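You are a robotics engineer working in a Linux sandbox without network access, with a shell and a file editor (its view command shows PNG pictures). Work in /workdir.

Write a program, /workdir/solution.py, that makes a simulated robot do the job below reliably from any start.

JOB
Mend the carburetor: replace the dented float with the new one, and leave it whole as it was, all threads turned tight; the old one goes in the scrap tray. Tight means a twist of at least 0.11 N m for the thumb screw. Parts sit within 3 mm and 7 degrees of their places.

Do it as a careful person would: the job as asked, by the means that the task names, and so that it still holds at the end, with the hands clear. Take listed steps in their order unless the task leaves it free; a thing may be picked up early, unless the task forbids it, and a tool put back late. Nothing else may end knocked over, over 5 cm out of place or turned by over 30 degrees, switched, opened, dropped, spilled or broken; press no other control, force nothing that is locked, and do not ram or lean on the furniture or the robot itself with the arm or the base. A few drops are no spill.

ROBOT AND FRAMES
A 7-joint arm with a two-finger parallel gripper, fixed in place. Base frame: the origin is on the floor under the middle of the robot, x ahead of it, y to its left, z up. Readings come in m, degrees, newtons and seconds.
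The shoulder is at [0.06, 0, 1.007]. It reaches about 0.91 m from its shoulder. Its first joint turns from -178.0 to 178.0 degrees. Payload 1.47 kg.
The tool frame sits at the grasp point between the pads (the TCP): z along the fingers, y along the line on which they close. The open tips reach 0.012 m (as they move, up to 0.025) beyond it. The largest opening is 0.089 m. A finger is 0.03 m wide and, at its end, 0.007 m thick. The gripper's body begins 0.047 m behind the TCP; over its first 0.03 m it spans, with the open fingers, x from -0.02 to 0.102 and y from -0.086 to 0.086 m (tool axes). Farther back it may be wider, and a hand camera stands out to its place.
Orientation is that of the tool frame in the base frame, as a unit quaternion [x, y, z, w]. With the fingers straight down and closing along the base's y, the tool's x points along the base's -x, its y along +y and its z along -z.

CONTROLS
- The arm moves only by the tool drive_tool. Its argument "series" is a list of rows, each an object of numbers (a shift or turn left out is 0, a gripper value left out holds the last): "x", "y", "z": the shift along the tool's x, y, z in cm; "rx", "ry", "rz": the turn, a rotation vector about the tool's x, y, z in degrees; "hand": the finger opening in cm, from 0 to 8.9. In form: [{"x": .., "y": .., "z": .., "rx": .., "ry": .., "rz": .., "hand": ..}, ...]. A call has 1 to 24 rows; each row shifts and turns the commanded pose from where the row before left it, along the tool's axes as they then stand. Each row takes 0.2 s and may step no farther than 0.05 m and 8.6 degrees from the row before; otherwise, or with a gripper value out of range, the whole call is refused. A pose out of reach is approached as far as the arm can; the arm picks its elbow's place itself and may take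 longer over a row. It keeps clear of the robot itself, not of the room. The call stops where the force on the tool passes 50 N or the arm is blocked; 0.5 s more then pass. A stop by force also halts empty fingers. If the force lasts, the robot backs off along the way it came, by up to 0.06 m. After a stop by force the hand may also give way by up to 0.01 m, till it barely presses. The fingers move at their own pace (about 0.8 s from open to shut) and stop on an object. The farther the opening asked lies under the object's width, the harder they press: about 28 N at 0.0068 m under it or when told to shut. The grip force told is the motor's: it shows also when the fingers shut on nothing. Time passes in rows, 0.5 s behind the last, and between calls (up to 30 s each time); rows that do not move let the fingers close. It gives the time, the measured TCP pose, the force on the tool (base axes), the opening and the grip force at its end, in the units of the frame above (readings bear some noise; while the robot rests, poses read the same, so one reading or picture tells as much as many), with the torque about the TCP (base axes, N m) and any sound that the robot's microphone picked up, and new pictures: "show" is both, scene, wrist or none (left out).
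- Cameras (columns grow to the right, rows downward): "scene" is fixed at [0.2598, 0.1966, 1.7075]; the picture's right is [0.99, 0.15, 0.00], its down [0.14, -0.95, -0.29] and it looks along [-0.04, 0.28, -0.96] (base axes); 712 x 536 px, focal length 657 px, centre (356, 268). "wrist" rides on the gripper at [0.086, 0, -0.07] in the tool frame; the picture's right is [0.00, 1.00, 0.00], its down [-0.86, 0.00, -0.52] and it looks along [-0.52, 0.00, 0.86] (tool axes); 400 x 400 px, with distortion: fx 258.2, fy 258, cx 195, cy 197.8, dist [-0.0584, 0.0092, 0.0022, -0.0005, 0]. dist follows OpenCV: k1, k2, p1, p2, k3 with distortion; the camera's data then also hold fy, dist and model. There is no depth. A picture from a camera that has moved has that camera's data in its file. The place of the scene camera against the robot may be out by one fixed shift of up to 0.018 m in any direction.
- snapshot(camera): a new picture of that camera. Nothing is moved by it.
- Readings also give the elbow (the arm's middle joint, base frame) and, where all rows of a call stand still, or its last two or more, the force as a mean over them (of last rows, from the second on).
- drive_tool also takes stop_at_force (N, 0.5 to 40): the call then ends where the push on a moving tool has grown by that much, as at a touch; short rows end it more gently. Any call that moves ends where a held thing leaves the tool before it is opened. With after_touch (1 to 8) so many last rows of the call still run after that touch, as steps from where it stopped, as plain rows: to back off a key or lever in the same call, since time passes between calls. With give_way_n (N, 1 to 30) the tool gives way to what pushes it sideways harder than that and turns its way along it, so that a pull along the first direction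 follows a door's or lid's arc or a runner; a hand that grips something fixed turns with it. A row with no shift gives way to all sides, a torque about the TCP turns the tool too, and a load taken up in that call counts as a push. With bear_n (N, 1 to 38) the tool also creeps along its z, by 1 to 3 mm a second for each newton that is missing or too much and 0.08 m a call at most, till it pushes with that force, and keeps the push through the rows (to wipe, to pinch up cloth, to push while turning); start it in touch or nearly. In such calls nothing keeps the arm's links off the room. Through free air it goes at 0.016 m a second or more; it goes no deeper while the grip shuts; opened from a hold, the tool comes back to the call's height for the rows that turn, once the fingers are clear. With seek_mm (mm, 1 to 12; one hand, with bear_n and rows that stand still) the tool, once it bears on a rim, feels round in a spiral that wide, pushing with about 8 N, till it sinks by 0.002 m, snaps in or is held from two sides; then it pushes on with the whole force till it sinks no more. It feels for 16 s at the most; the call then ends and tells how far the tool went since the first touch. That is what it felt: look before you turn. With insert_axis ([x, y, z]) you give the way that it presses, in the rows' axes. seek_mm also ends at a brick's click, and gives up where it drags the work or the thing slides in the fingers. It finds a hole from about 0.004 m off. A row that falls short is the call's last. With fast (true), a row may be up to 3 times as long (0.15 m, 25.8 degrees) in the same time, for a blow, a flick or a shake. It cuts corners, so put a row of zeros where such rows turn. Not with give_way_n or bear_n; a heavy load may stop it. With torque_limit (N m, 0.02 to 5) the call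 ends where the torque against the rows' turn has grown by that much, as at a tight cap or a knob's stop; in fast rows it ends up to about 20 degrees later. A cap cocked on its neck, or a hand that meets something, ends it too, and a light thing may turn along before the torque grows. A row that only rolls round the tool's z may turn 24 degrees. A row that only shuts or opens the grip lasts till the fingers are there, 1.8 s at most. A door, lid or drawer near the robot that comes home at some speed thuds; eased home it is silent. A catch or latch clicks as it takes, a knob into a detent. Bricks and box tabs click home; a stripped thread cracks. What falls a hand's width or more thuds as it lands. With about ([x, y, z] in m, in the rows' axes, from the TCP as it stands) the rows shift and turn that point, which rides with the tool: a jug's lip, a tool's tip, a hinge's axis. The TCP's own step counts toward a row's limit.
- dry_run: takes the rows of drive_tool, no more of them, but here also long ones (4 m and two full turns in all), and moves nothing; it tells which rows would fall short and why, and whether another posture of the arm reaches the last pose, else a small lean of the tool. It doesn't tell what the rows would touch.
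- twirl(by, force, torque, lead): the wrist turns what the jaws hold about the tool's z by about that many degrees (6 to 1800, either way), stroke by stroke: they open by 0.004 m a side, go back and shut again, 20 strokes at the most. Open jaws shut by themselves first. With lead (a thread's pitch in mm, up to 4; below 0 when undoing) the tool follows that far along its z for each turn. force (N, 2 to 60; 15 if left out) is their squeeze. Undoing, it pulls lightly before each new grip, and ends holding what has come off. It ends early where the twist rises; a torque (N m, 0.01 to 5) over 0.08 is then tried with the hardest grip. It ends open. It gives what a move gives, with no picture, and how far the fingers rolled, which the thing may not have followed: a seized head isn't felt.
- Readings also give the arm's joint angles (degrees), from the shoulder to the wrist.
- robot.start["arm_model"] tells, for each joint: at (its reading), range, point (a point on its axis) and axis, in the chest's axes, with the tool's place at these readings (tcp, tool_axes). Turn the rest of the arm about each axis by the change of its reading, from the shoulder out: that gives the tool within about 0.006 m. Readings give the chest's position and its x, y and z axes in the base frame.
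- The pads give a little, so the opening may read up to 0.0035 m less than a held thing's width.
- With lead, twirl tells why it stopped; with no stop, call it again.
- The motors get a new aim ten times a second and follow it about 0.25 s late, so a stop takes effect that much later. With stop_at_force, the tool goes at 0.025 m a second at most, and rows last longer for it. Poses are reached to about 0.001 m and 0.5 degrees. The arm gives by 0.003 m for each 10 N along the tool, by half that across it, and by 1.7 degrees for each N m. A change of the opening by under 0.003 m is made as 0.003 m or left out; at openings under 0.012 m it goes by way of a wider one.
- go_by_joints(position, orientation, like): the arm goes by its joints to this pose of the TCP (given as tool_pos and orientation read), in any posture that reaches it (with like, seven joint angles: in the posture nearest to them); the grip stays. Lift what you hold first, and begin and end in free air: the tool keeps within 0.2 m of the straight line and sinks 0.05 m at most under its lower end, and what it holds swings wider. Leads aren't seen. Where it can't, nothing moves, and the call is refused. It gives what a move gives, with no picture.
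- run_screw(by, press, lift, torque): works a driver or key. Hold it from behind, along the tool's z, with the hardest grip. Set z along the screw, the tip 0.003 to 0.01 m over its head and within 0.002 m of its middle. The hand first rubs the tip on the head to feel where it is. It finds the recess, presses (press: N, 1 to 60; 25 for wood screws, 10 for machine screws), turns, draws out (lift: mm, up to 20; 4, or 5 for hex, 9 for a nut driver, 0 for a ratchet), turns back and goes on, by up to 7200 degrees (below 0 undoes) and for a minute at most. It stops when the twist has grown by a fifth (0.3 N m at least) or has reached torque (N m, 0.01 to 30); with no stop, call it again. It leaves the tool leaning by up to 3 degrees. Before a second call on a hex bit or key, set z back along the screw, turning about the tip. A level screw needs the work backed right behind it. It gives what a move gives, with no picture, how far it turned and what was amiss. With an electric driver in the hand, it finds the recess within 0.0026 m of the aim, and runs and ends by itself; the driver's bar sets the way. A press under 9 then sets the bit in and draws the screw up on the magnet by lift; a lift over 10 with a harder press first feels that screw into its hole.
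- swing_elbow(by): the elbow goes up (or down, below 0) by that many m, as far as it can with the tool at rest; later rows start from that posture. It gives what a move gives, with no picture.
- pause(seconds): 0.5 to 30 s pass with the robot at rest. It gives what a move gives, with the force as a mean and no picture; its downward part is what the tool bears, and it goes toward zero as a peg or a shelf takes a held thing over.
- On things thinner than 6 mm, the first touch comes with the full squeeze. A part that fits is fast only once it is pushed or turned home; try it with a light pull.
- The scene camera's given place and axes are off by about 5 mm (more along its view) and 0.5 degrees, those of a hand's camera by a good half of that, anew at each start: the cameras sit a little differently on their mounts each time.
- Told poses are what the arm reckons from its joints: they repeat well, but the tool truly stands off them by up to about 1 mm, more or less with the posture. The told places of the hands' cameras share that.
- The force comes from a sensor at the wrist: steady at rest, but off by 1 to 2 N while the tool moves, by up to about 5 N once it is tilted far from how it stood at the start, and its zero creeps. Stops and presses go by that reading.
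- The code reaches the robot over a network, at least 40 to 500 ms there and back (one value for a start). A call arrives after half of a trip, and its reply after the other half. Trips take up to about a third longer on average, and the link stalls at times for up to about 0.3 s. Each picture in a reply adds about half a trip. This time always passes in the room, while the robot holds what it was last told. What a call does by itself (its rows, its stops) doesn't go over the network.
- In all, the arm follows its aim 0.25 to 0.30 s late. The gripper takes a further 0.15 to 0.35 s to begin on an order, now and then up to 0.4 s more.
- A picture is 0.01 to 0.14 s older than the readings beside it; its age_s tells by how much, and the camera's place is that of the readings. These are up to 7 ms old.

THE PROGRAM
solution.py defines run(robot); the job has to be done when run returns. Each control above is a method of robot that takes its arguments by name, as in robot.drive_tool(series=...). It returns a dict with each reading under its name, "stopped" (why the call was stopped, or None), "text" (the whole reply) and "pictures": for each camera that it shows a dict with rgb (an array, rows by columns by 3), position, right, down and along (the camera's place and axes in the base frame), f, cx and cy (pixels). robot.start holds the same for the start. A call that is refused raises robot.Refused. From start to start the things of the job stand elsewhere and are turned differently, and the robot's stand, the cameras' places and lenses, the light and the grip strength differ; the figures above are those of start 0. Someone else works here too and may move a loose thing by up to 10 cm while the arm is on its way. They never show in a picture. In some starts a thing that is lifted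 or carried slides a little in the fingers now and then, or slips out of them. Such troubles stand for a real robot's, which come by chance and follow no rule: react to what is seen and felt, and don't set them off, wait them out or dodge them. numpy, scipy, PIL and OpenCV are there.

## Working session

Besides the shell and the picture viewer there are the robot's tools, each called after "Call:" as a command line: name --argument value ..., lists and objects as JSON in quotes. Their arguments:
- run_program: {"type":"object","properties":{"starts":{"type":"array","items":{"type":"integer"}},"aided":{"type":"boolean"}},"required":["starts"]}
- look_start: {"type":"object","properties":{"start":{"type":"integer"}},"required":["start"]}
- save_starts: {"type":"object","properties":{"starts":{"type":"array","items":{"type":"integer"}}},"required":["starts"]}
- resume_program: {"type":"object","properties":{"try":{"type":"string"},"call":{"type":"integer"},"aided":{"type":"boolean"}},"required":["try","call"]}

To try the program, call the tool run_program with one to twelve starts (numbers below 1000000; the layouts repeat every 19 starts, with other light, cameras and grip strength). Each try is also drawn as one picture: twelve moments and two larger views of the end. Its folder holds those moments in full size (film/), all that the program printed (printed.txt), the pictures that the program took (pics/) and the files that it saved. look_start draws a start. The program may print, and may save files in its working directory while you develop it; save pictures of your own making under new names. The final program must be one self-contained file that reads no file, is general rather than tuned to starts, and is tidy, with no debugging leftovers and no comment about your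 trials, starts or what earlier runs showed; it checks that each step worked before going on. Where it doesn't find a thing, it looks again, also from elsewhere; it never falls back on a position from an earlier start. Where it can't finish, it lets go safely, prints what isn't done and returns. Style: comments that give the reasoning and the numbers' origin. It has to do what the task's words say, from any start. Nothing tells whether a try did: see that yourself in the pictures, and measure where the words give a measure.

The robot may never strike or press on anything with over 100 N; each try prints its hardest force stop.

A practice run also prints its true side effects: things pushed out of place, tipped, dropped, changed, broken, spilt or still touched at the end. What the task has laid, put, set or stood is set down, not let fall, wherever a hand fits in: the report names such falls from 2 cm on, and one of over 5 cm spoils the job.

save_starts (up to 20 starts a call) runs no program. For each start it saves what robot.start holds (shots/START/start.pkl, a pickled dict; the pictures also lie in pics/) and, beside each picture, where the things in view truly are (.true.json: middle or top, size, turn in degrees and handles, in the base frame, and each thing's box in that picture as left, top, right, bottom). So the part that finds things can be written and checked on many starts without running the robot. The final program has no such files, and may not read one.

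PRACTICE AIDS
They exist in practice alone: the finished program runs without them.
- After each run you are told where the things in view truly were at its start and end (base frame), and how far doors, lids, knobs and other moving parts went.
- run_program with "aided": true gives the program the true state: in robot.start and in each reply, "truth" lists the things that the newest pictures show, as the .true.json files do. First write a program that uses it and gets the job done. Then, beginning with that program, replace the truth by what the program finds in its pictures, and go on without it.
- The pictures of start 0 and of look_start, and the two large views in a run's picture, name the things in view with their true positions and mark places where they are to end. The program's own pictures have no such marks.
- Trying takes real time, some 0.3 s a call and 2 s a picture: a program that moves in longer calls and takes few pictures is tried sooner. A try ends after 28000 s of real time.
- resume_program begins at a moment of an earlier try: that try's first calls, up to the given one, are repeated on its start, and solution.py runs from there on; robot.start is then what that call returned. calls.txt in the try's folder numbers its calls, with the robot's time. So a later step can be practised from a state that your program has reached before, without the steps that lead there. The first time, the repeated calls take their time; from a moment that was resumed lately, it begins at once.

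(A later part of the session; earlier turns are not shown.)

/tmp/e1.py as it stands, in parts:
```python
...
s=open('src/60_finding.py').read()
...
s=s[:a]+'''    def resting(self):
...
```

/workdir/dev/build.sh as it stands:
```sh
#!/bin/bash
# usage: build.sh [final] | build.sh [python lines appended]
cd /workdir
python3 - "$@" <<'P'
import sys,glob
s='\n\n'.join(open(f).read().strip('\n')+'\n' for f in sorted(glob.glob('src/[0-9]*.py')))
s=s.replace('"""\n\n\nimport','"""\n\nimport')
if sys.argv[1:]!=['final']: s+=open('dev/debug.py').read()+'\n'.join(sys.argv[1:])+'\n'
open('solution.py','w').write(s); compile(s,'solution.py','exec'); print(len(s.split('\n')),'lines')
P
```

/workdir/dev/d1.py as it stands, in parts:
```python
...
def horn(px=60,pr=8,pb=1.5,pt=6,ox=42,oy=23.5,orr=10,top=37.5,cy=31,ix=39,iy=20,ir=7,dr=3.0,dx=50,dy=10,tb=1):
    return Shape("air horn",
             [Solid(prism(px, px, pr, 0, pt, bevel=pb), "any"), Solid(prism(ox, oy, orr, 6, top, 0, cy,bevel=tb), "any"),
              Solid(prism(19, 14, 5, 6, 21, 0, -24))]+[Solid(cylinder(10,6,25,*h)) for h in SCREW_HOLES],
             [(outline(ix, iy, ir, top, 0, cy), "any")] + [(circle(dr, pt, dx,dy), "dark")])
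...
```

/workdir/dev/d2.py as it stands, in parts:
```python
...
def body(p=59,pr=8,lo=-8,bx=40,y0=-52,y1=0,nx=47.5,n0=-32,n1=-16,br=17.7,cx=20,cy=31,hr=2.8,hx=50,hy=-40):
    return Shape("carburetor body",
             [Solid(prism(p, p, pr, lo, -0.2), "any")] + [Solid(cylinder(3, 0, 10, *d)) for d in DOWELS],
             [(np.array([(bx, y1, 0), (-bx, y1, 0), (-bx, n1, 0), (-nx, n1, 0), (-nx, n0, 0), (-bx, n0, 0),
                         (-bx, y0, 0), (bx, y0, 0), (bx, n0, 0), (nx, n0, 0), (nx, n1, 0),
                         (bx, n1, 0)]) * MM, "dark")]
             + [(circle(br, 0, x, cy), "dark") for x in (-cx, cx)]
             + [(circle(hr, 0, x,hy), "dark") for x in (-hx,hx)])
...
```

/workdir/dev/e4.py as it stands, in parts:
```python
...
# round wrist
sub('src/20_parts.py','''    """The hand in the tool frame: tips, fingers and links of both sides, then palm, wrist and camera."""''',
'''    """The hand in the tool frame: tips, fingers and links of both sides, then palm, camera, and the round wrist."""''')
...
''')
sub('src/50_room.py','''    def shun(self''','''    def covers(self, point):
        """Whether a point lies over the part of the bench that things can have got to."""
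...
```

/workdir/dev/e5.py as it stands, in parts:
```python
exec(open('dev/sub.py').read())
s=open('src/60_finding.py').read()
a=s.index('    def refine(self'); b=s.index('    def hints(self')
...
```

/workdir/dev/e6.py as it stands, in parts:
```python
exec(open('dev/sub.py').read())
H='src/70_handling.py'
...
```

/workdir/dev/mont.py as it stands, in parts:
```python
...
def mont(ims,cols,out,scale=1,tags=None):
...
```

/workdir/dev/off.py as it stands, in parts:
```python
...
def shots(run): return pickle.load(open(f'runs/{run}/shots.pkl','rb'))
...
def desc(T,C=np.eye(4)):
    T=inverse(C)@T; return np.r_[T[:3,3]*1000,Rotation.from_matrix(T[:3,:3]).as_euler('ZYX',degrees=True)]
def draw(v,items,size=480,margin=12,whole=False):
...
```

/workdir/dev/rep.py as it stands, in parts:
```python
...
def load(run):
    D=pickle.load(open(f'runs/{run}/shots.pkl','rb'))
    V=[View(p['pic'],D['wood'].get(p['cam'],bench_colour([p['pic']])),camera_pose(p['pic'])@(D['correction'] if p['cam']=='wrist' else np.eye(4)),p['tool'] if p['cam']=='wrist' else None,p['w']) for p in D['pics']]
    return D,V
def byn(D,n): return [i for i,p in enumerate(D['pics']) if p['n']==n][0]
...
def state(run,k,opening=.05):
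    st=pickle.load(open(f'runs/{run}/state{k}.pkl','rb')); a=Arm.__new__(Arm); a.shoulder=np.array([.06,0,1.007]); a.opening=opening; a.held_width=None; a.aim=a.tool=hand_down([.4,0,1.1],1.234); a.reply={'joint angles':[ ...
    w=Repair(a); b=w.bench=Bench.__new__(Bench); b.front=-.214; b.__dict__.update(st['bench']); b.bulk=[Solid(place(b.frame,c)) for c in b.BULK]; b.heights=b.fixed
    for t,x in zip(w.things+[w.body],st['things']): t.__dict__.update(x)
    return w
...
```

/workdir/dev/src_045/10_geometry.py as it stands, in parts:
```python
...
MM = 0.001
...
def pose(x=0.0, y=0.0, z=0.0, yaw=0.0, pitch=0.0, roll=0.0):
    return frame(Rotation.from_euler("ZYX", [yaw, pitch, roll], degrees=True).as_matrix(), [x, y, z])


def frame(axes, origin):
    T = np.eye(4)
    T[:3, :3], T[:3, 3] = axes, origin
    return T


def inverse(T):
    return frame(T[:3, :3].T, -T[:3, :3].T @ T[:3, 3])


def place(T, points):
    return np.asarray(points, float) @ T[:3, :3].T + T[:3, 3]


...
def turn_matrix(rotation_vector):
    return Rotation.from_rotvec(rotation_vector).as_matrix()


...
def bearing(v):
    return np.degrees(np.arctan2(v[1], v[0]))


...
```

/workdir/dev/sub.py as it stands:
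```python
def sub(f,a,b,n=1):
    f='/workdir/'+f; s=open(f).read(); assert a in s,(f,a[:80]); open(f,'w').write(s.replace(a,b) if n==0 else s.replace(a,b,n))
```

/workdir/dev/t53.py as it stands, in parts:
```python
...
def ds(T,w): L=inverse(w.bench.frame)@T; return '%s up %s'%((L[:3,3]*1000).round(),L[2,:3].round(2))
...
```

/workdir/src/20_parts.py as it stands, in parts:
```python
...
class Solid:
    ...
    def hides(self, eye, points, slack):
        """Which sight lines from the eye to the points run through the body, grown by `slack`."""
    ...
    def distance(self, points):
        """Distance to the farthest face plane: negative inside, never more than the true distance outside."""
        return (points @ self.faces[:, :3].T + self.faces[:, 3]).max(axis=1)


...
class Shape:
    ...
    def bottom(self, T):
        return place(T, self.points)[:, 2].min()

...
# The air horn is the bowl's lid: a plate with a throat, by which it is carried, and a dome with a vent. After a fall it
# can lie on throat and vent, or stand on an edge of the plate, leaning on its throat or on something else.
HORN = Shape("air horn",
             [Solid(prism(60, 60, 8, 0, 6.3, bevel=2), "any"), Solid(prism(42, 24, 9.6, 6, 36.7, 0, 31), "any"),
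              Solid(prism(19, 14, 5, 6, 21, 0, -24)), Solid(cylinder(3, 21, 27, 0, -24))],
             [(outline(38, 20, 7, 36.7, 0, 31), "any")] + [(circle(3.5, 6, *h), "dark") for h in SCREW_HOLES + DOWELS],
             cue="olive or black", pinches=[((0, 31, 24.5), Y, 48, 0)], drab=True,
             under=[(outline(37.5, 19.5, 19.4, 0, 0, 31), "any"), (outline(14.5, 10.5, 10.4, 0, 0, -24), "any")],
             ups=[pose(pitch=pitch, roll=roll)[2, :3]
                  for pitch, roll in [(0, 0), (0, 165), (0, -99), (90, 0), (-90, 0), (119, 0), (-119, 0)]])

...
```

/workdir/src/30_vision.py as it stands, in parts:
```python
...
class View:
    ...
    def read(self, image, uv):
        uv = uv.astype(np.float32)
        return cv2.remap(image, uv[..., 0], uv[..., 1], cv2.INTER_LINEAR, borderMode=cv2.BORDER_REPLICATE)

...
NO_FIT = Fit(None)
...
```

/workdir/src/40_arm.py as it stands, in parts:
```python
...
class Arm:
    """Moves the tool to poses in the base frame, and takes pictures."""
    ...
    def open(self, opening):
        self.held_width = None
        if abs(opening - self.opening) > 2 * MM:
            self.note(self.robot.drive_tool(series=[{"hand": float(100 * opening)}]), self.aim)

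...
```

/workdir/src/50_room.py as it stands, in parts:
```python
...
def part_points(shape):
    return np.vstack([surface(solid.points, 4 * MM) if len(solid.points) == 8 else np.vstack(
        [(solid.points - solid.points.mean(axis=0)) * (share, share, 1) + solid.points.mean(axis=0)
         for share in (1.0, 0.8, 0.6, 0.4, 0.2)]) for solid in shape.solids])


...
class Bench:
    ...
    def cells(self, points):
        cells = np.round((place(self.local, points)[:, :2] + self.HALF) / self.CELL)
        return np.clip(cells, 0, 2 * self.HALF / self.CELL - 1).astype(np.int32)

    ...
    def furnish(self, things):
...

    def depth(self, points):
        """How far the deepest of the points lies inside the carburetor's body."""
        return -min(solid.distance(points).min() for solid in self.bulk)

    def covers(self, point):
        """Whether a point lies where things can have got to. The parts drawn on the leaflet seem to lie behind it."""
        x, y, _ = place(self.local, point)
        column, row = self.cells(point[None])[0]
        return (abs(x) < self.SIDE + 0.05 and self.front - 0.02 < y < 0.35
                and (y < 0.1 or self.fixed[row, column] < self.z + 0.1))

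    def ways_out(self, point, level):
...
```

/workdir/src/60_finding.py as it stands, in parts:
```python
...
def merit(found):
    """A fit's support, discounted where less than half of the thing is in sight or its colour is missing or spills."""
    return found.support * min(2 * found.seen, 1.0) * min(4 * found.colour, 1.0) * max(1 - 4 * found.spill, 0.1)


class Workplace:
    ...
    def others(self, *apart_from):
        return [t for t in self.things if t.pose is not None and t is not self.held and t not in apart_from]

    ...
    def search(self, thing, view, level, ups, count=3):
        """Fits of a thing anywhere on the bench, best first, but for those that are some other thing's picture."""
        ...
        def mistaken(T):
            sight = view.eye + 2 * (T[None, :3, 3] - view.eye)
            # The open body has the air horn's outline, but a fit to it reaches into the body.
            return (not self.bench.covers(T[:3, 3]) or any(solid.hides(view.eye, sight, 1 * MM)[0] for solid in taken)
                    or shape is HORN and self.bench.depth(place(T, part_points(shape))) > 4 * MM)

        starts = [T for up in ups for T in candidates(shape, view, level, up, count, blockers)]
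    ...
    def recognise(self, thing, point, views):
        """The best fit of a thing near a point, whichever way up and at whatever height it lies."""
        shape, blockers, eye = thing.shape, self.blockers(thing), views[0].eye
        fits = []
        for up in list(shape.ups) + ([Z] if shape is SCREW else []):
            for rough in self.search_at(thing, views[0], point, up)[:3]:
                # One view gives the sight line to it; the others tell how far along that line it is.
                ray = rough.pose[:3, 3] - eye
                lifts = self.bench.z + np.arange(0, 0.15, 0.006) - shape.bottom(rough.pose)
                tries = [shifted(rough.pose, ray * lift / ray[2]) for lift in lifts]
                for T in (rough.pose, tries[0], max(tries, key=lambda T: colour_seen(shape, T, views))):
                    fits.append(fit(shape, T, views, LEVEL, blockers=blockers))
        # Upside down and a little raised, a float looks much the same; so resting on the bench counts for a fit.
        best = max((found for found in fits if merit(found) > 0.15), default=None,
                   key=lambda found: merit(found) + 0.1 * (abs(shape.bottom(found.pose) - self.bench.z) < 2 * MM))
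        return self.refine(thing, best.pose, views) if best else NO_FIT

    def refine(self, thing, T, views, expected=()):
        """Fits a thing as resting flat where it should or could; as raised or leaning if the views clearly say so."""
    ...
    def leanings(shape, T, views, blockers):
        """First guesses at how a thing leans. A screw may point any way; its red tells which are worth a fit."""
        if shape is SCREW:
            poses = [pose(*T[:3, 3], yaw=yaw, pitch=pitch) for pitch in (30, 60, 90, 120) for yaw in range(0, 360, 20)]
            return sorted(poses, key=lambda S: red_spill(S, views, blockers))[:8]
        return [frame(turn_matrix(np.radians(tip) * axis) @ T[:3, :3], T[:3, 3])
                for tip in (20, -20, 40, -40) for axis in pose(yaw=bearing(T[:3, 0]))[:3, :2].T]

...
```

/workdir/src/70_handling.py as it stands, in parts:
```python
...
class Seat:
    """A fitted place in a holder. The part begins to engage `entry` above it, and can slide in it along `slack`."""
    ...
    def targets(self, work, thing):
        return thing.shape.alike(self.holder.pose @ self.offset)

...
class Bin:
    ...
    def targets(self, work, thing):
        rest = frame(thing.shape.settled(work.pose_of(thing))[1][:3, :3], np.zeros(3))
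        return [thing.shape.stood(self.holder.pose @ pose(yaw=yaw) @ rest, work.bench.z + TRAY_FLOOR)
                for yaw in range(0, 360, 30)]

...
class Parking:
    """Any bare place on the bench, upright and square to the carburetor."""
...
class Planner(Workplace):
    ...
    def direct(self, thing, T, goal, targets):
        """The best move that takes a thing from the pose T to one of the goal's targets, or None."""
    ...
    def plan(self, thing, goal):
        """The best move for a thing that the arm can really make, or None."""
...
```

```bash
cd /workdir && grep -n "EXP\|recognise\|refine" runs/048_start126/log.txt | head -30; OMP_NUM_THREADS=1 timeout 300 python3 - <<'E'
import sys; sys.argv=['x']
exec(open('dev/rep.py').read())
D,V=load('048_start126')
print([(p['n'],p['tag']) for p in D['pics'][:24]])
idx=list(range(2,14))
mont([V[i].rgb for i in idx],4,'v/m.png',1,[str(D['pics'][i]['n']) for i in idx])
import pickle
D['pics']=D['pics'][:40]
import os; os.makedirs('runs/x48',exist_ok=True); pickle.dump(D,open('runs/x48/shots.pkl','wb'))
E
```

```text
17: 146  555.1 EXP drop at -4 98
42: 158  578.5     = refine air horn [62.6 3.6 -55.0 | -101.3 90.0 -98.6] sup 0.40 seen 0.92 col 0.57 TRUTH-est [19.  -1.6  2.5] yaw -1 tilt 70 cpu 1.2
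43: 158  578.5   = recognise air horn [62.6 3.6 -55.0 | -101.3 90.0 -98.6] 0.40 cpu 11.3
69: 170  621.6     = refine air horn [61.8 2.2 -55.0 | -75.3 90.0 -74.0] sup 0.47 seen 0.92 col 0.61 TRUTH-est [19.7 -0.7  2.5] yaw -1 tilt 70 cpu 1.3
70: 170  621.6   = recognise air horn [61.8 2.2 -55.0 | -75.3 90.0 -74.0] 0.47 cpu 13.6
94: 182  658.0     = refine air horn [-0.5 10.7 -6.5 | 113.5 59.9 -137.7] sup 0.47 seen 0.53 col 0.72 TRUTH-est [107.    6.1 -39.2] yaw -1 tilt 70 cpu 0.9
95: 182  658.0   = recognise air horn [-0.5 10.7 -6.5 | 113.5 59.9 -137.7] 0.47 cpu 12.8
121: 194  708.4     = refine air horn [-7.3 5.7 22.4 | -90.9 -0.0 0.0] sup 0.38 seen 1.00 col 0.79 TRUTH-est [107.2  -4.6 -93.2] yaw -1 tilt 70 cpu 1.5
122: 194  708.4   = recognise air horn [-7.3 5.7 22.4 | -90.9 -0.0 0.0] 0.38 cpu 13.3
146: 206  743.3     = refine air horn [8.5 8.1 -40.8 | -1.5 -0.0 165.0] sup 0.69 seen 0.33 col 1.00 TRUTH-est [91.5 -2.2  6. ] yaw -1 tilt 70 cpu 0.8
147: 206  743.3   = recognise air horn [8.5 8.1 -40.8 | -1.5 -0.0 165.0] 0.46 cpu 12.7
173: 218  792.6     = refine air horn [-1.6 3.3 -36.1 | -179.1 0.0 0.0] sup 0.61 seen 0.49 col 0.81 TRUTH-est [101.5  -2.1 -34.7] yaw -1 tilt 70 cpu 1.3
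174: 218  792.6   = recognise air horn [-1.6 3.3 -36.1 | -179.1 0.0 0.0] 0.59 cpu 12.2
198: 230  824.9     = refine air horn [61.7 5.7 -55.0 | -77.9 90.0 -69.4] sup 0.48 seen 0.86 col 0.57 TRUTH-est [20.1 -1.9  2.5] yaw -1 tilt 70 cpu 1.3
199: 230  824.9   = recognise air horn [61.7 5.7 -55.0 | -77.9 90.0 -69.4] 0.48 cpu 13.7
225: 242  873.4     = refine air horn [7.3 6.7 -23.4 | -0.3 -0.0 -0.0] sup 0.53 seen 0.53 col 0.79 TRUTH-est [ 92.6  -5.6 -47.4] yaw -1 tilt 70 cpu 1.3
226: 242  873.4   = recognise air horn [7.3 6.7 -23.4 | -0.3 -0.0 -0.0] 0.53 cpu 11.6
247: 251  904.3     = refine air horn [-33.7 -45.6 -60.2 | 87.8 61.0 180.0] sup 0.33 seen 0.49 col 0.50 TRUTH-est [134.2  62.8  16.6] yaw -1 tilt 70 cpu 1.1
248: 251  904.3   = recognise air horn [-33.7 -45.6 -60.2 | 87.8 61.0 180.0] 0.32 cpu 12.9
280: 269  954.5     = refine air horn [-113.8 250.2 -54.9 | -6.4 -0.0 -99.0] sup 0.48 seen 0.80 col 0.92 TRUTH-est [ 211.6 -267.1    5.3] yaw -1 tilt 70 cpu 1.1
281: 269  954.5   = recognise air horn [-113.8 250.2 -54.9 | -6.4 -0.0 -99.0] 0.48 cpu 11.6
311: 287  987.4     = refine air horn [-146.6 258.3 -55.0 | 97.1 -90.0 166.5] sup 0.34 seen 1.00 col 0.88 TRUTH-est [ 244.4 -275.4    2.5] yaw -1 tilt 70 cpu 1.3
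312: 287  987.4   = recognise air horn [-146.6 258.3 -55.0 | 97.1 -90.0 166.5] 0.34 cpu 9.3
338: 299 1036.3     = refine air horn [-0.3 4.7 -32.9 | -179.2 0.0 0.0] sup 0.58 seen 0.52 col 0.75 TRUTH-est [100.2  -3.5 -38. ] yaw -1 tilt 70 cpu 1.4
339: 299 1036.3   = recognise air horn [-0.3 4.7 -32.9 | -179.2 0.0 0.0] 0.58 cpu 12.4
374: 314 1091.8     = refine air horn [61.2 4.9 -55.0 | -79.8 90.0 -71.7] sup 0.44 seen 0.85 col 0.58 TRUTH-est [20.5 -1.2  2.5] yaw -1 tilt 70 cpu 1.2
375: 314 1091.8   = recognise air horn [61.2 4.9 -55.0 | -79.8 90.0 -71.7] 0.44 cpu 14.1
396: 323 1123.3     = refine air horn [7.9 7.7 -41.4 | -2.5 -0.0 165.0] sup 0.68 seen 0.35 col 1.00 TRUTH-est [92.2 -1.8  6.6] yaw -1 tilt 70 cpu 0.9
397: 323 1123.3   = recognise air horn [7.9 7.7 -41.4 | -2.5 -0.0 165.0] 0.48 cpu 12.9
423: 335 1171.3     = refine air horn [305.8 9.9 57.9 | -179.6 0.0 0.0] sup 0.28 seen 1.00 col 0.25 TRUTH-est [-205.9   -8.7 -128.8] yaw -1 tilt 70 cpu 1.6
[(136, 'pick air horn'), (139, 'pick air horn'), (152, 'locate air horn'), (155, 'locate air horn'), (158, 'locate air horn'), (161, 'locate air horn'), (164, 'locate air horn'), (167, 'locate air horn'), (170, 'locate air horn'), (176, 'locate air horn'), (179, 'locate air horn'), (182, 'locate air horn'), (185, 'locate air horn'), (188, 'locate air horn'), (191, 'locate air horn'), (194, 'locate air horn'), (200, 'locate air horn'), (203, 'locate air horn'), (206, 'locate air horn'), (209, 'locate air horn'), (212, 'locate air horn'), (215, 'locate air horn'), (218, 'locate air horn'), (224, 'locate air horn')]
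```

View /workdir/v/m.png

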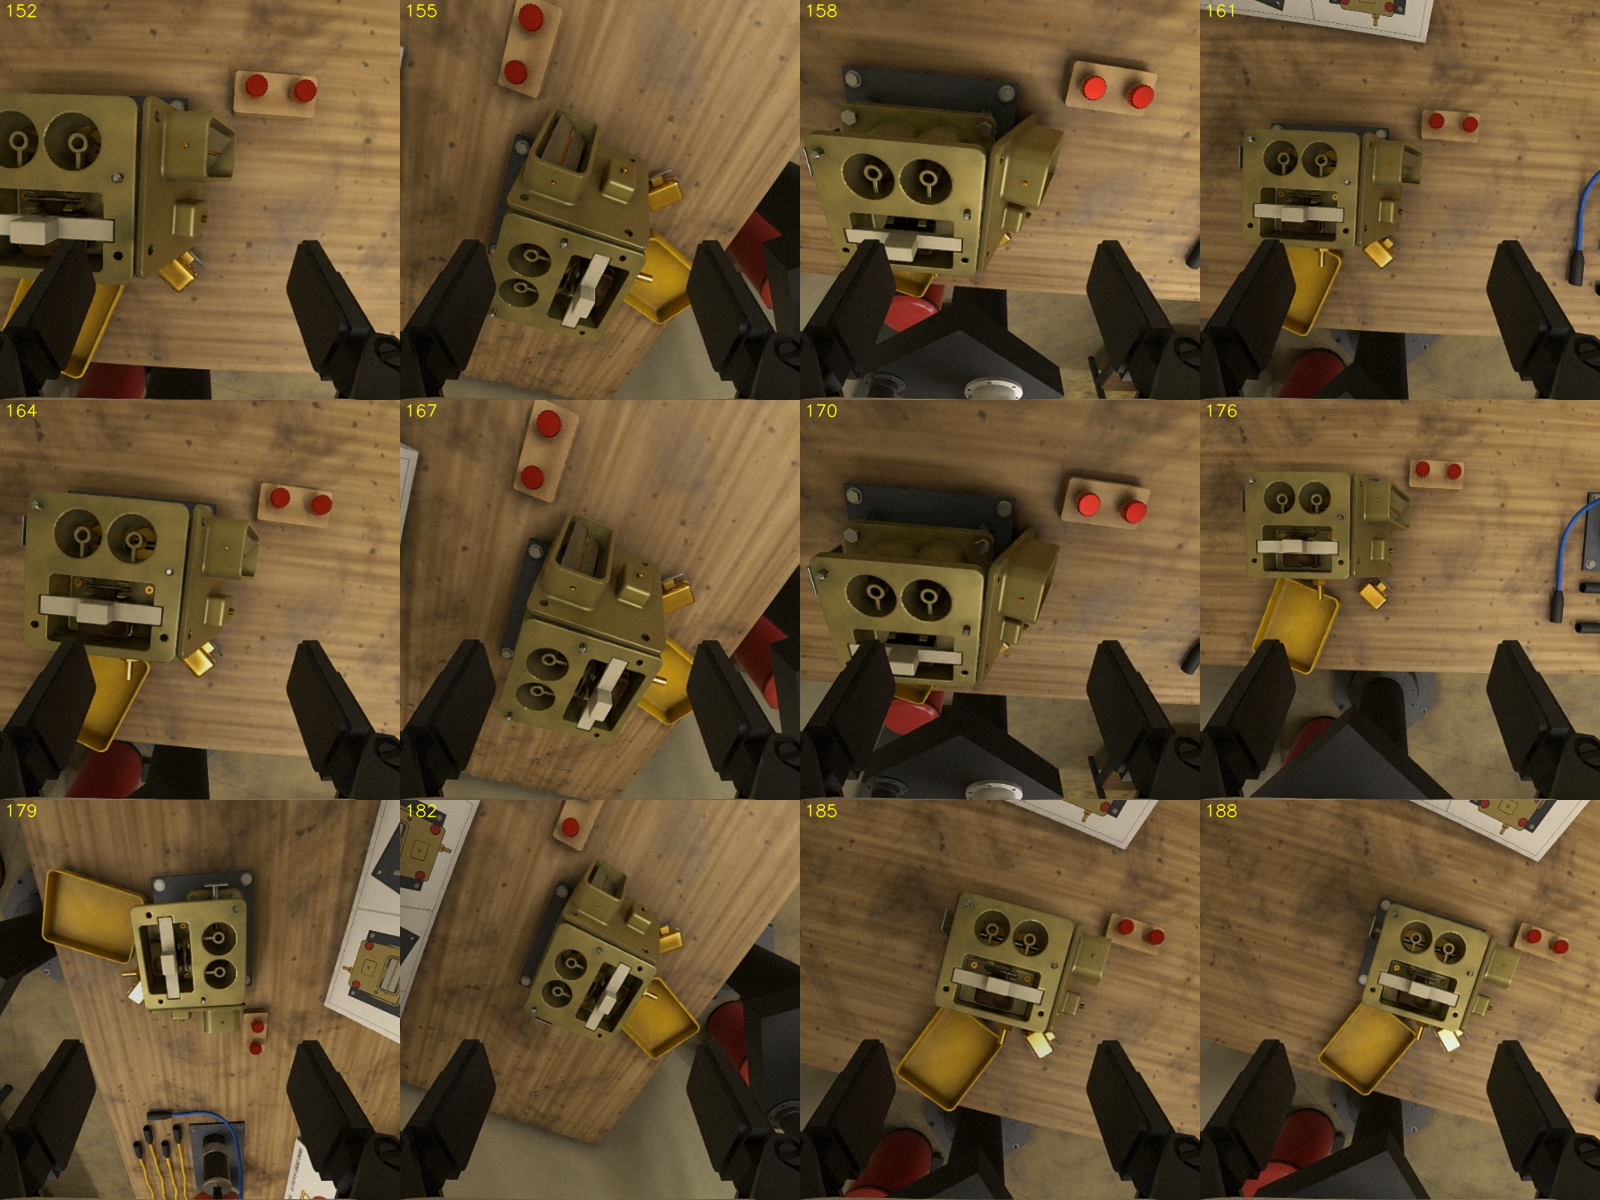

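```bash
cd /workdir && cp -r src dev/src_048 && python3 - <<'E'
exec(open('dev/sub.py').read())
sub('src/20_parts.py','''             ups=[pose(pitch=pitch, roll=roll)[2, :3]
                  for pitch, roll in [(0, 0), (0, 165), (0, -99), (90, 0), (-90, 0), (119, 0), (-119, 0)]])''',
'''             ups=[pose(pitch=pitch, roll=roll)[2, :3] for pitch, roll in [
                 (0, 0), (0, 165), (0, -99), (119, 0), (-119, 0), (90, 0), (-90, 0),
                 (68, 0), (-68, 0), (0, 68), (0, -68)]])''')
sub('src/20_parts.py','''can lie on throat and vent, or stand on an edge of the plate, leaning on its throat or on something else.''',
'''can lie on throat and vent, or stand on an edge of the plate: leaning on its throat, upright, or against the body.''')
sub('src/60_finding.py','''            # The open body has the air horn's outline, but a fit to it reaches into the body.
            return (not self.bench.covers(T[:3, 3]) or any(solid.hides(view.eye, sight, 1 * MM)[0] for solid in taken)
                    or shape is HORN and self.bench.depth(place(T, part_points(shape))) > 4 * MM)
''','''            return not self.bench.admits(shape, T) or any(solid.hides(view.eye, sight, 1 * MM)[0] for solid in taken)
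''')
sub('src/50_room.py','''    def depth(self, points):
        """How far the deepest of the points lies inside the carburetor's body."""
        return -min(solid.distance(points).min() for solid in self.bulk)

    def covers(self, point):
        """Whether a point lies where things can have got to. The parts drawn on the leaflet seem to lie behind it."""
        x, y, _ = place(self.local, point)
        column, row = self.cells(point[None])[0]
        return (abs(x) < self.SIDE + 0.05 and self.front - 0.02 < y < 0.35
                and (y < 0.1 or self.fixed[row, column] < self.z + 0.1))
''','''    def admits(self, shape, T):
        """Whether a thing can have got to a pose. The parts drawn on the leaflet seem to lie behind it."""
        x, y, _ = place(self.local, T[:3, 3])
        column, row = self.cells(T[None, :3, 3])[0]
        behind_leaflet = y > 0.1 and self.fixed[row, column] > self.z + 0.1
        if abs(x) > self.SIDE + 0.05 or not self.front - 0.02 < y < 0.35 or behind_leaflet:
            return False
        # The open body has the air horn's outline, but a fit to it reaches into the body.
        return shape is not HORN or min(s.distance(place(T, part_points(shape))).min() for s in self.bulk) > -5 * MM
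''')
sub('src/60_finding.py','''        best = max((found for found in fits if merit(found) > 0.15), default=None,
                   key=lambda found: merit(found) + 0.1 * (abs(shape.bottom(found.pose) - self.bench.z) < 2 * MM))
        return self.refine(thing, best.pose, views) if best else NO_FIT
''','''        best = max((found for found in fits if merit(found) > 0.15 and self.bench.admits(shape, found.pose)),
                   key=lambda found: merit(found) + 0.1 * (abs(shape.bottom(found.pose) - self.bench.z) < 2 * MM),
                   default=None)
        best = best and self.refine(thing, best.pose, views)
        return best if best and self.bench.admits(shape, best.pose) else NO_FIT
''')
sub('src/60_finding.py','''        return [frame(turn_matrix(np.radians(tip) * axis) @ T[:3, :3], T[:3, 3])
                for tip in (20, -20, 40, -40) for axis in pose(yaw=bearing(T[:3, 0]))[:3, :2].T]''',
'''        level = min(T[:3, :2].T, key=lambda axis: abs(axis[2]))
        return [frame(turn_matrix(np.radians(tip) * axis) @ T[:3, :3], T[:3, 3])
                for tip in (20, -20, 40, -40) for axis in pose(yaw=bearing(level))[:3, :2].T]''')
E
grep -n "covers\|\.depth(" src/*.py; cat dev/off.py | head -20
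cat > dev/t56.py <<'E'
import sys; A=sys.argv; sys.argv=['x']
exec(open('dev/t53.py').read())
D,V=load('x48'); w=state('044_start126',3); w.horn.pose=None; w.horn.known=False; ims=[]
for n in (152,161,176):
    t=time.time(); F=w.search(w.horn,V[byn(D,n)],w.bench.z,HORN.ups,2); print(n,'%.1fs'%(time.time()-t),[(ds(f.pose,w),round(merit(f),2)) for f in F[:3]])
for ns in ((152,155,158),(164,167,170)):
    t=time.time(); vs=[V[byn(D,n)] for n in ns]; f=w.recognise(w.horn,place(w.bench.frame,(.098,-.007,-.095)),vs); print(ds(f.pose,w),merit(f),'%.1fs'%(time.time()-t)); ims+=[draw(v,[(HORN,f.pose)],size=400) for v in vs]
mont(ims,3,'v/m.png',1,['']*len(ims))
w.horn.pose=f.pose; w.horn.known=True
for goal in (Parking(),Seat(w.body,np.eye(4),7*MM)):
    t=time.time(); m=w.plan(w.horn,goal)
    print(type(m.goal).__name__,m.grip.cost,m.start.cost,m.start.opening,m.end.cost,desc(m.start.pose@m.grip.tool,w.bench.frame),desc(m.end.pose@(m.grip.becomes or m.grip).tool,w.bench.frame),time.time()-t) if m else print(None)
    w.bench.furnish(w.others(w.horn)); m=w.direct(w.horn,w.horn.pose,goal,goal.targets(w,w.horn))
    print(' direct',m.grip.cost,m.start.cost,m.start.opening,m.end.cost,desc(m.start.pose@m.grip.tool,w.bench.frame),desc(m.end.pose@m.grip.tool,w.bench.frame)) if m else print(None)
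E
dev/build.sh final; OMP_NUM_THREADS=1 timeout 560 python3 -u dev/t56.py
```

```text
src/30_vision.py:101:        # The palm covers the lowest twentieth of the hand camera's picture.
src/30_vision.py:221:    """Of the red patches that a screw would touch, the share that neither it nor the other screw covers.
import sys,glob,pickle; sys.path.insert(0,'dev')
exec(''.join(open(f).read() for f in sorted(glob.glob('src/[0-8]*.py'))))
from mont import mont
np.set_printoptions(precision=2,suppress=True,linewidth=200)
def shots(run): return pickle.load(open(f'runs/{run}/shots.pkl','rb'))
def views(S,c,wood=None):
    fix=frame(turn_matrix(c[3:6]),c[:3]); wood=bench_colour([s['pic'] for s in S]) if wood is None else wood
    mount=np.mean([inverse(frame(s['R'],s['p']))@camera_pose(s['pic']) for s in S],0); u,_,vt=np.linalg.svd(mount[:3,:3]); mount[:3,:3]=u@vt
    return [View(s['pic'],wood,camera_pose(s['pic'])@fix,camera_pose(s['pic'])@inverse(mount),s['w']) for s in S]
def desc(T,C=np.eye(4)):
    T=inverse(C)@T; return np.r_[T[:3,3]*1000,Rotation.from_matrix(T[:3,:3]).as_euler('ZYX',degrees=True)]
def draw(v,items,size=480,margin=12,whole=False):
    E=[e for sh,T in items for e in visible_edges(sh,T,v,())[0]]
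    uv=np.vstack([v.project(e[0]) for e in E]) if E and not whole else np.array([[12,12],[388,388.]])
    c=(uv.min(0)+uv.max(0))/2; h=max((uv.max(0)-uv.min(0)).max()/2+margin,20); k=size/(2*h)
    M=np.array([[k,0,size/2-k*c[0]],[0,k,size/2-k*c[1]]])
    im=cv2.warpAffine(v.rgb,M,(size,size),flags=cv2.INTER_CUBIC); im=(255*(im/255.)**.7).astype(np.uint8)
    for P,n,cue in E:
        px=v.project(P); off,good=find_edges(v,cue,px,n,2.5)
        for p,o,g in zip(px,off,good):
2294 lines
152 5.7s [('[ 61.  -0. -55.] up [ 1.  0. -0.]', np.float64(0.62)), ('[ 63.   3. -55.] up [-1. -0.  0.]', np.float64(0.46)), ('[ 94.   1. -60.] up [-0.87  0.   -0.48]', np.float64(0.34))]
161 5.7s [('[ 61.  -5. -55.] up [1. 0. 0.]', np.float64(0.55)), ('[ 62.   4. -55.] up [-1. -0.  0.]', np.float64(0.48)), ('[ 27.  63. -55.] up [ 1. -0. -0.]', np.float64(0.4))]
176 5.6s [('[ 109. -193.  -60.] up [-0.   -0.93  0.37]', np.float64(0.74)), ('[ 82.   2. -60.] up [-0.93 -0.    0.37]', np.float64(0.67)), ('[ 60.  -3. -55.] up [1. 0. 0.]', np.float64(0.52))]
[ 63.   4. -55.] up [-1. -0. -0.] 0.3996023856858847 19.6s
[ 82.   2. -60.] up [-0.93 -0.    0.37] 0.7575757575757576 19.4s
Parking 0.0 57.438869369654775 0.06 17.69371840293042 [ 117.63   32.03  -41.71  179.08  -53.   -180.  ] [-223.92  -69.    -75.88  180.     15.    180.  ] 0.608142614364624
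 direct 0.0 57.438869369654775 0.06 17.69371840293042 [ 117.63   32.03  -41.71  179.08  -53.   -180.  ] [-223.92  -69.    -75.88  180.     15.    180.  ]
Seat 0.0 57.438869369654775 0.06 18.867327225106543 [ 117.63   32.03  -41.71  179.08  -53.   -180.  ] [ -3.92  31.    39.12 180.    15.   180.  ] 0.04545283317565918
 direct 0.0 57.438869369654775 0.06 18.867327225106543 [ 117.63   32.03  -41.71  179.08  -53.   -180.  ] [ -3.92  31.    39.12 180.    15.   180.  ]
```

View /workdir/v/m.png

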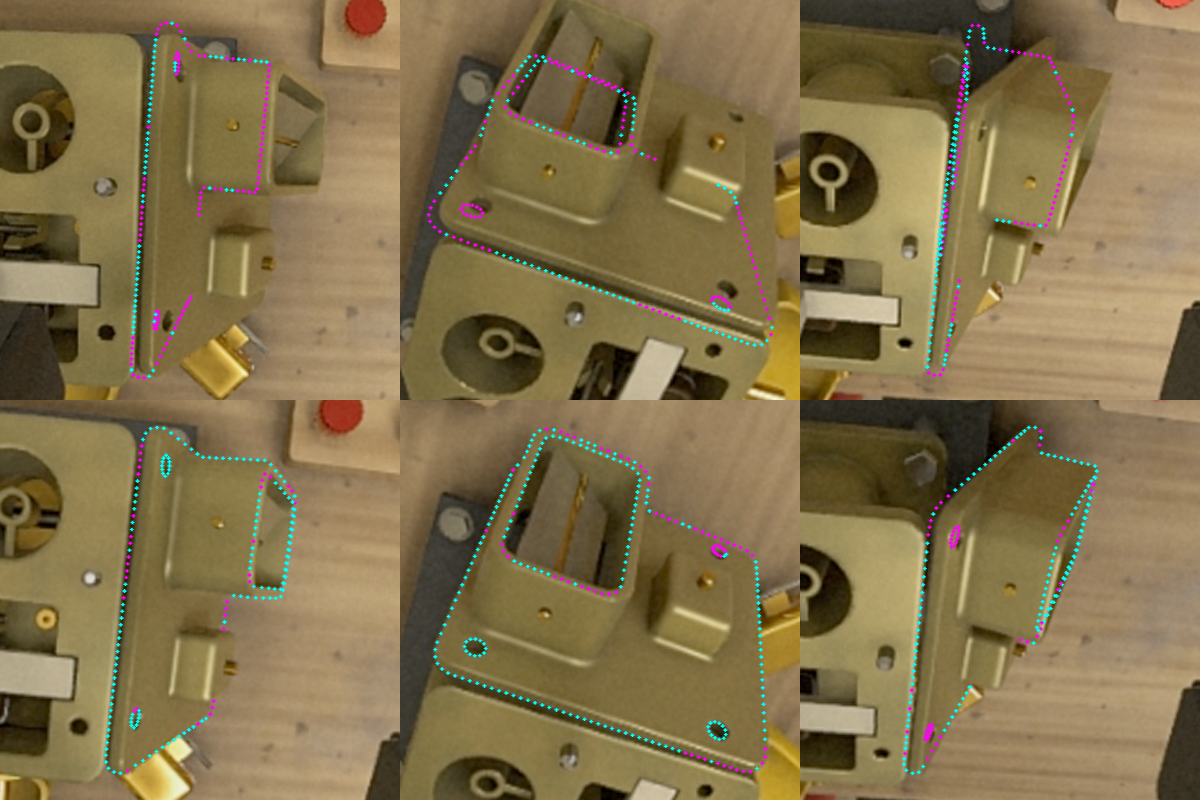

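```bash
cd /workdir && python3 - <<'E'
exec(open('dev/sub.py').read())
sub('src/60_finding.py','''        level = min(T[:3, :2].T, key=lambda axis: abs(axis[2]))
        return [frame(turn_matrix(np.radians(tip) * axis) @ T[:3, :3], T[:3, 3])
                for tip in (20, -20, 40, -40) for axis in pose(yaw=bearing(level))[:3, :2].T]''',
'''        # It is tipped about its middle and about its top, which is what a wrong fit from above has got right.
        level = min(T[:3, :2].T, key=lambda axis: abs(axis[2]))
        pivots = [pose(*T[:2, 3], z, yaw=bearing(level)) for z in (T[2, 3], place(T, shape.points)[:, 2].max())]
        return [pivot @ tip @ inverse(pivot) @ T for pivot in pivots for angle in (20, -20, 40, -40)
                for tip in (pose(pitch=angle), pose(roll=angle))]''')
E
OMP_NUM_THREADS=1 timeout 560 python3 -u dev/t56.py & OMP_NUM_THREADS=1 timeout 560 python3 -u dev/t54.py > /tmp/t54.txt; wait; head -12 /tmp/t54.txt
```

```text
152 6.4s [('[ 61.  -0. -55.] up [ 1.  0. -0.]', np.float64(0.62)), ('[ 63.   3. -55.] up [-1. -0.  0.]', np.float64(0.46)), ('[ 94.   1. -60.] up [-0.87  0.   -0.48]', np.float64(0.34))]
161 6.0s [('[ 61.  -5. -55.] up [1. 0. 0.]', np.float64(0.55)), ('[ 62.   4. -55.] up [-1. -0.  0.]', np.float64(0.48)), ('[ 27.  63. -55.] up [ 1. -0. -0.]', np.float64(0.4))]
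176 5.8s [('[ 109. -193.  -60.] up [-0.   -0.93  0.37]', np.float64(0.74)), ('[ 82.   2. -60.] up [-0.93 -0.    0.37]', np.float64(0.67)), ('[ 60.  -3. -55.] up [1. 0. 0.]', np.float64(0.52))]
[ 82.   2. -58.] up [-0.93  0.    0.36] 0.7087667161961367 20.7s
[ 82.   2. -60.] up [-0.93 -0.    0.37] 0.7575757575757576 20.9s
Parking 0.0 57.438869369654775 0.06 17.69371840293042 [ 117.63   32.03  -41.71  179.08  -53.   -180.  ] [-223.92  -69.    -75.88  180.     15.    180.  ] 0.5847034454345703
 direct 0.0 57.438869369654775 0.06 17.69371840293042 [ 117.63   32.03  -41.71  179.08  -53.   -180.  ] [-223.92  -69.    -75.88  180.     15.    180.  ]
Seat 0.0 57.438869369654775 0.06 18.867327225106543 [ 117.63   32.03  -41.71  179.08  -53.   -180.  ] [ -3.92  31.    39.12 180.    15.   180.  ] 0.04565930366516113
 direct 0.0 57.438869369654775 0.06 18.867327225106543 [ 117.63   32.03  -41.71  179.08  -53.   -180.  ] [ -3.92  31.    39.12 180.    15.   180.  ]
0.8968609865470852
takes [(180, 0, 12), (180, 30, 43), (180, 30, 42), (180, 25, 38), (180, 55, 111), (180, 0, 3), (180, 30, 33), (180, 30, 32), (180, 25, 27), (180, 55, 101), (180, 55, 41), (-90, 30, 71)]
[array([ 0.18, -0.03]), array([-0.18, -0.1 ]), array([ 0.23, -0.03]), array([-0.24, -0.1 ]), array([-0.14, -0.13])]
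Tipping 0 2.5035617452235615 0.018000000000000002 35.926610059702504 [133.28  29.13  16.66 109.72   0.   180.  ] [215.49 -26.15  -5.43  29.88   0.   145.  ] [247.75 -52.18 -65.85 -60.12  55.    -0.  ] 0.07099008560180664
[-230.  -35.  -81.] up [ 0.    0.26 -0.97] 0.9018492176386913
takes [(0, 90, 63), (180, 80, 40), (180, 90, 32)]
[array([ 0.21, -0.04]), array([ 0.24, -0.09]), array([ 0.19, -0.1 ]), array([ 0.17, -0.01]), array([ 0.24, -0.01])]
Tipping 80 40.125112864276886 0.041 46.51143150126056 [-174.42   -9.39  -69.52  139.37    8.39 -141.13] [206.99 -45.78 -11.73  26.74  24.18 141.04] [233.11 -68.07 -65.85 -44.94  55.    -0.  ] 0.06329035758972168
0 6 [-3.0, -1.8, -0.3, 2.2, 5.7] 0.7
30 6 [-3.0, -1.8, -0.3, 2.2, 5.7] 0.7
30 6 [-3.0, -1.8, -0.3, 2.2, 5.7] 0.7
25 13 [-2.6, -1.3, -0.0, 2.2, 5.4] 0.7
```

```bash
cd /workdir && cat >> dev/exp_horn.py <<'E'
_T0=_tm.time(); CAP_S=1300
_pic0=Arm.picture
def _pic(self,*a):
    if _tm.time()-_T0>CAP_S: raise RuntimeError('cap')
    return _pic0(self,*a)
Arm.picture=_pic
E
dev/build.sh "$(cat dev/exp_horn.py)" "RESUME='/workdir/runs/044_start126/state3.pkl'" "FAULT_SEED=1"
```

```text
2480 lines
```

Call:
resume_program --try "044_start126" --call 130 --aided true

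```text
start 126: the program ran to its end; ended at 1787 s after 435 calls; force stops 0; side effects: none; picture: runs/049_start126/film.png
truly, at the start (base frame, m): new float middle [0.343, 0.338, 0.73], turned -88.0 degrees; air horn middle [0.344, 0.457, 0.854], turned -45.0 degrees; thumb screw middle [0.28, 0.464, 0.843], turned -45.0 degrees; thumb screw middle [0.351, 0.393, 0.843], turned -45.0 degrees; scrap top [0.219, 0.387, 0.724], turned -157.0 degrees; scrap tray middle [0.219, 0.387, 0.734], turned -157.0 degrees
truly, at the end (base frame, m): new float middle [0.343, 0.338, 0.73], turned -88.0 degrees; bowl baffle middle [0.327, 0.44, 0.84], turned -45.0 degrees; air horn middle [0.487, 0.426, 0.766], turned -37.0 degrees; thumb screw middle [0.555, 0.405, 0.74], turned -137.0 degrees; dented float middle [0.325, 0.438, 0.816], turned -45.0 degrees; scrap top [0.219, 0.387, 0.724], turned -157.0 degrees; leaflet middle [0.532, 0.741, 0.853], turned -52.0 degrees; screw block middle [0.571, 0.389, 0.729], turned -46.0 degrees; coil lead middle [0.648, 0.189, 0.816]; scrap tray middle [0.219, 0.387, 0.734], turned -157.0 degrees; lead boot middle [0.687, 0.136, 0.865], turned -45.0 degrees
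ocate
    for point in self.hints(thing):
                 ~~~~~~~~~~^^^^^^^
  File "solution.py", line 1493, in hints
    view = self.look_at(np.r_[point[:2], self.bench.z], twist, tilt, 0.38)
  File "solution.py", line 1374, in look_at
    return self.arm.look()
           ~~~~~~~~~~~~~^^
  File "solution.py", line 935, in look
    return self.view_of(self.picture(camera), camera)
                        ~~~~~~~~~~~~^^^^^^^^
  File "solution.py", line 2475, in _pic
    if _tm.time()-_T0>CAP_S: raise RuntimeError('cap')
                             ^^^^^^^^^^^^^^^^^^^^^^^^^
RuntimeError: cap
```

```bash
cd /workdir; grep -n "EXP\|recognise\|= plan\|!!\|confirm\|regard" runs/049_start126/log.txt | cut -c1-260 | head -90
```

```text
1: 131    0.0 = plan air horn Seat  grip [-0.0 31.0 39.6 | 180.0 0.0 180.0] cost 0.0+4+4 tool [0.0 31.0 39.6 | -180.0 0.0 -180.0] to [0.0 31.0 39.6 | -180.0 0.0 -180.0] open 0.06 -> Seat cpu 0.5
7: 136  542.4   = confirm air horn True [0.0 0.0 0.0 | 0.0 0.0 0.0] d [ 0.5 -0.1 -0. ] 0.1 sup 0.83 seen 0.92 col 0.86 TRUTH-est [0.6 0.3 0.2] yaw -0 tilt 0
11: 139  546.9   = confirm air horn True [0.2 -0.1 -0.0 | -0.0 -0.0 0.0] d [0.1 0.1 0. ] 0.0 sup 0.83 seen 0.87 col 0.76 TRUTH-est [0.6 0.2 0.2] yaw -0 tilt 0
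17: 146  554.9 EXP drop at -4 98
51: 158  581.2   = recognise air horn [148.2 86.5 -60.0 | 91.4 68.0 -0.0] 0.31 cpu 18.8
94: 178  645.3   = recognise air horn [136.6 81.5 -60.2 | -175.2 -61.0 -180.0] 0.38 cpu 18.7
132: 195  687.9   = recognise air horn [143.3 96.5 -54.9 | 1.8 -0.0 -99.0] 0.48 cpu 17.7
167: 207  747.5   = recognise air horn [4.1 44.9 63.6 | 179.7 -0.4 -103.9] 0.52 cpu 18.7
226: 233  824.7   = recognise air horn [163.6 136.9 -55.0 | 90.2 -90.0 -4.8] 0.43 cpu 18.6
260: 246  867.9   = recognise air horn [218.1 -193.3 -55.0 | -84.1 90.0 -174.4] 0.17 cpu 18.7
308: 261  940.5   = recognise air horn [-42.8 63.1 -55.0 | 91.5 -90.0 175.2] 0.31 cpu 15.7
352: 282 1003.4   = recognise air horn [-114.8 279.7 -42.5 | -97.1 61.0 -180.0] 0.41 cpu 15.5
388: 297 1041.7   = recognise air horn [37.2 252.8 -53.3 | -96.9 61.0 -180.0] 0.50 cpu 20.2
424: 310 1116.7   = recognise air horn [136.7 26.7 57.1 | -89.3 90.0 -174.5] 0.38 cpu 22.2
472: 325 1197.0   = recognise air horn [73.1 199.0 -60.0 | -96.6 -68.0 0.0] 0.56 cpu 23.3
502: 334 1240.8   = recognise air horn [123.6 94.7 -54.9 | -0.1 -0.0 -99.0] 0.53 cpu 19.7
537: 346 1308.0   = recognise air horn [115.3 78.0 -81.0 | -172.7 -21.8 175.8] 0.55 cpu 22.9
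567: 355 1351.2   = recognise air horn [67.3 241.2 -69.1 | -86.2 90.0 -170.4] 0.36 cpu 19.1
612: 378 1425.8   = recognise air horn [-93.4 250.4 -55.0 | -1.1 90.0 -75.7] 0.40 cpu 15.0
659: 408 1479.2   = recognise new float [78.7 -88.8 -104.7 | -42.6 -0.0 -0.0] 0.86 cpu 21.2
674: 421 1520.3   = recognise screw block [209.0 112.1 -115.0 | 178.9 0.0 0.0] 0.73 cpu 1.0
687: 433 1539.4   = recognise screw block [209.1 112.0 -115.0 | 178.9 0.0 0.0] 0.69 cpu 1.0
697: 442 1555.5   = recognise screw block [209.2 112.2 -115.0 | 178.7 0.0 0.0] 0.68 cpu 1.0
710: 454 1575.5   = recognise screw block [209.2 112.1 -115.0 | 178.6 0.0 0.0] 0.67 cpu 1.0
723: 466 1595.5   = recognise screw block [209.2 111.9 -115.0 | 178.8 0.0 0.0] 0.71 cpu 1.0
740: 481 1621.5   = recognise screw block [209.1 112.2 -115.0 | 178.6 0.0 0.0] 0.66 cpu 1.0
753: 493 1643.7   = recognise screw block [-26.7 -101.7 -115.0 | 158.0 0.0 0.0] 0.24 cpu 0.9
766: 505 1664.4   = recognise screw block [209.2 112.0 -115.0 | 178.8 0.0 0.0] 0.72 cpu 1.1
788: 526 1702.6   = recognise screw block [-26.5 -100.5 -115.0 | 156.3 0.0 0.0] 0.27 cpu 0.8
801: 538 1721.3   = recognise screw block [209.2 112.0 -115.0 | 178.8 0.0 0.0] 0.71 cpu 0.9
806: 542 1727.9   = plan air horn Seat  grip [71.7 -15.0 3.0 | -90.0 0.0 90.0] cost 0+26+37 tool [55.4 176.8 7.6 | 173.4 0.0 158.0] to [231.5 -70.2 -5.4 | 44.7 0.0 145.0] open 0.018000000000000002 -> Tipping 
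811: 546 1734.4     = confirm air horn False [73.1 199.0 -60.0 | -96.6 -68.0 0.0] d [2.6 1.2 0. ] 0.3 sup 0.29 seen 0.82 col 0.70 TRUTH-est [  49.2 -137.   -16.4] yaw 8 tilt 29
812: 546 1734.4   !! pick air horn Trouble the air horn is not where it was
850: 562 1760.3     = recognise air horn [56.3 246.5 -60.0 | 172.8 0.0 68.0] 0.40 cpu 22.9
852: 564 1787.0   !! locate air horn RuntimeError cap
```

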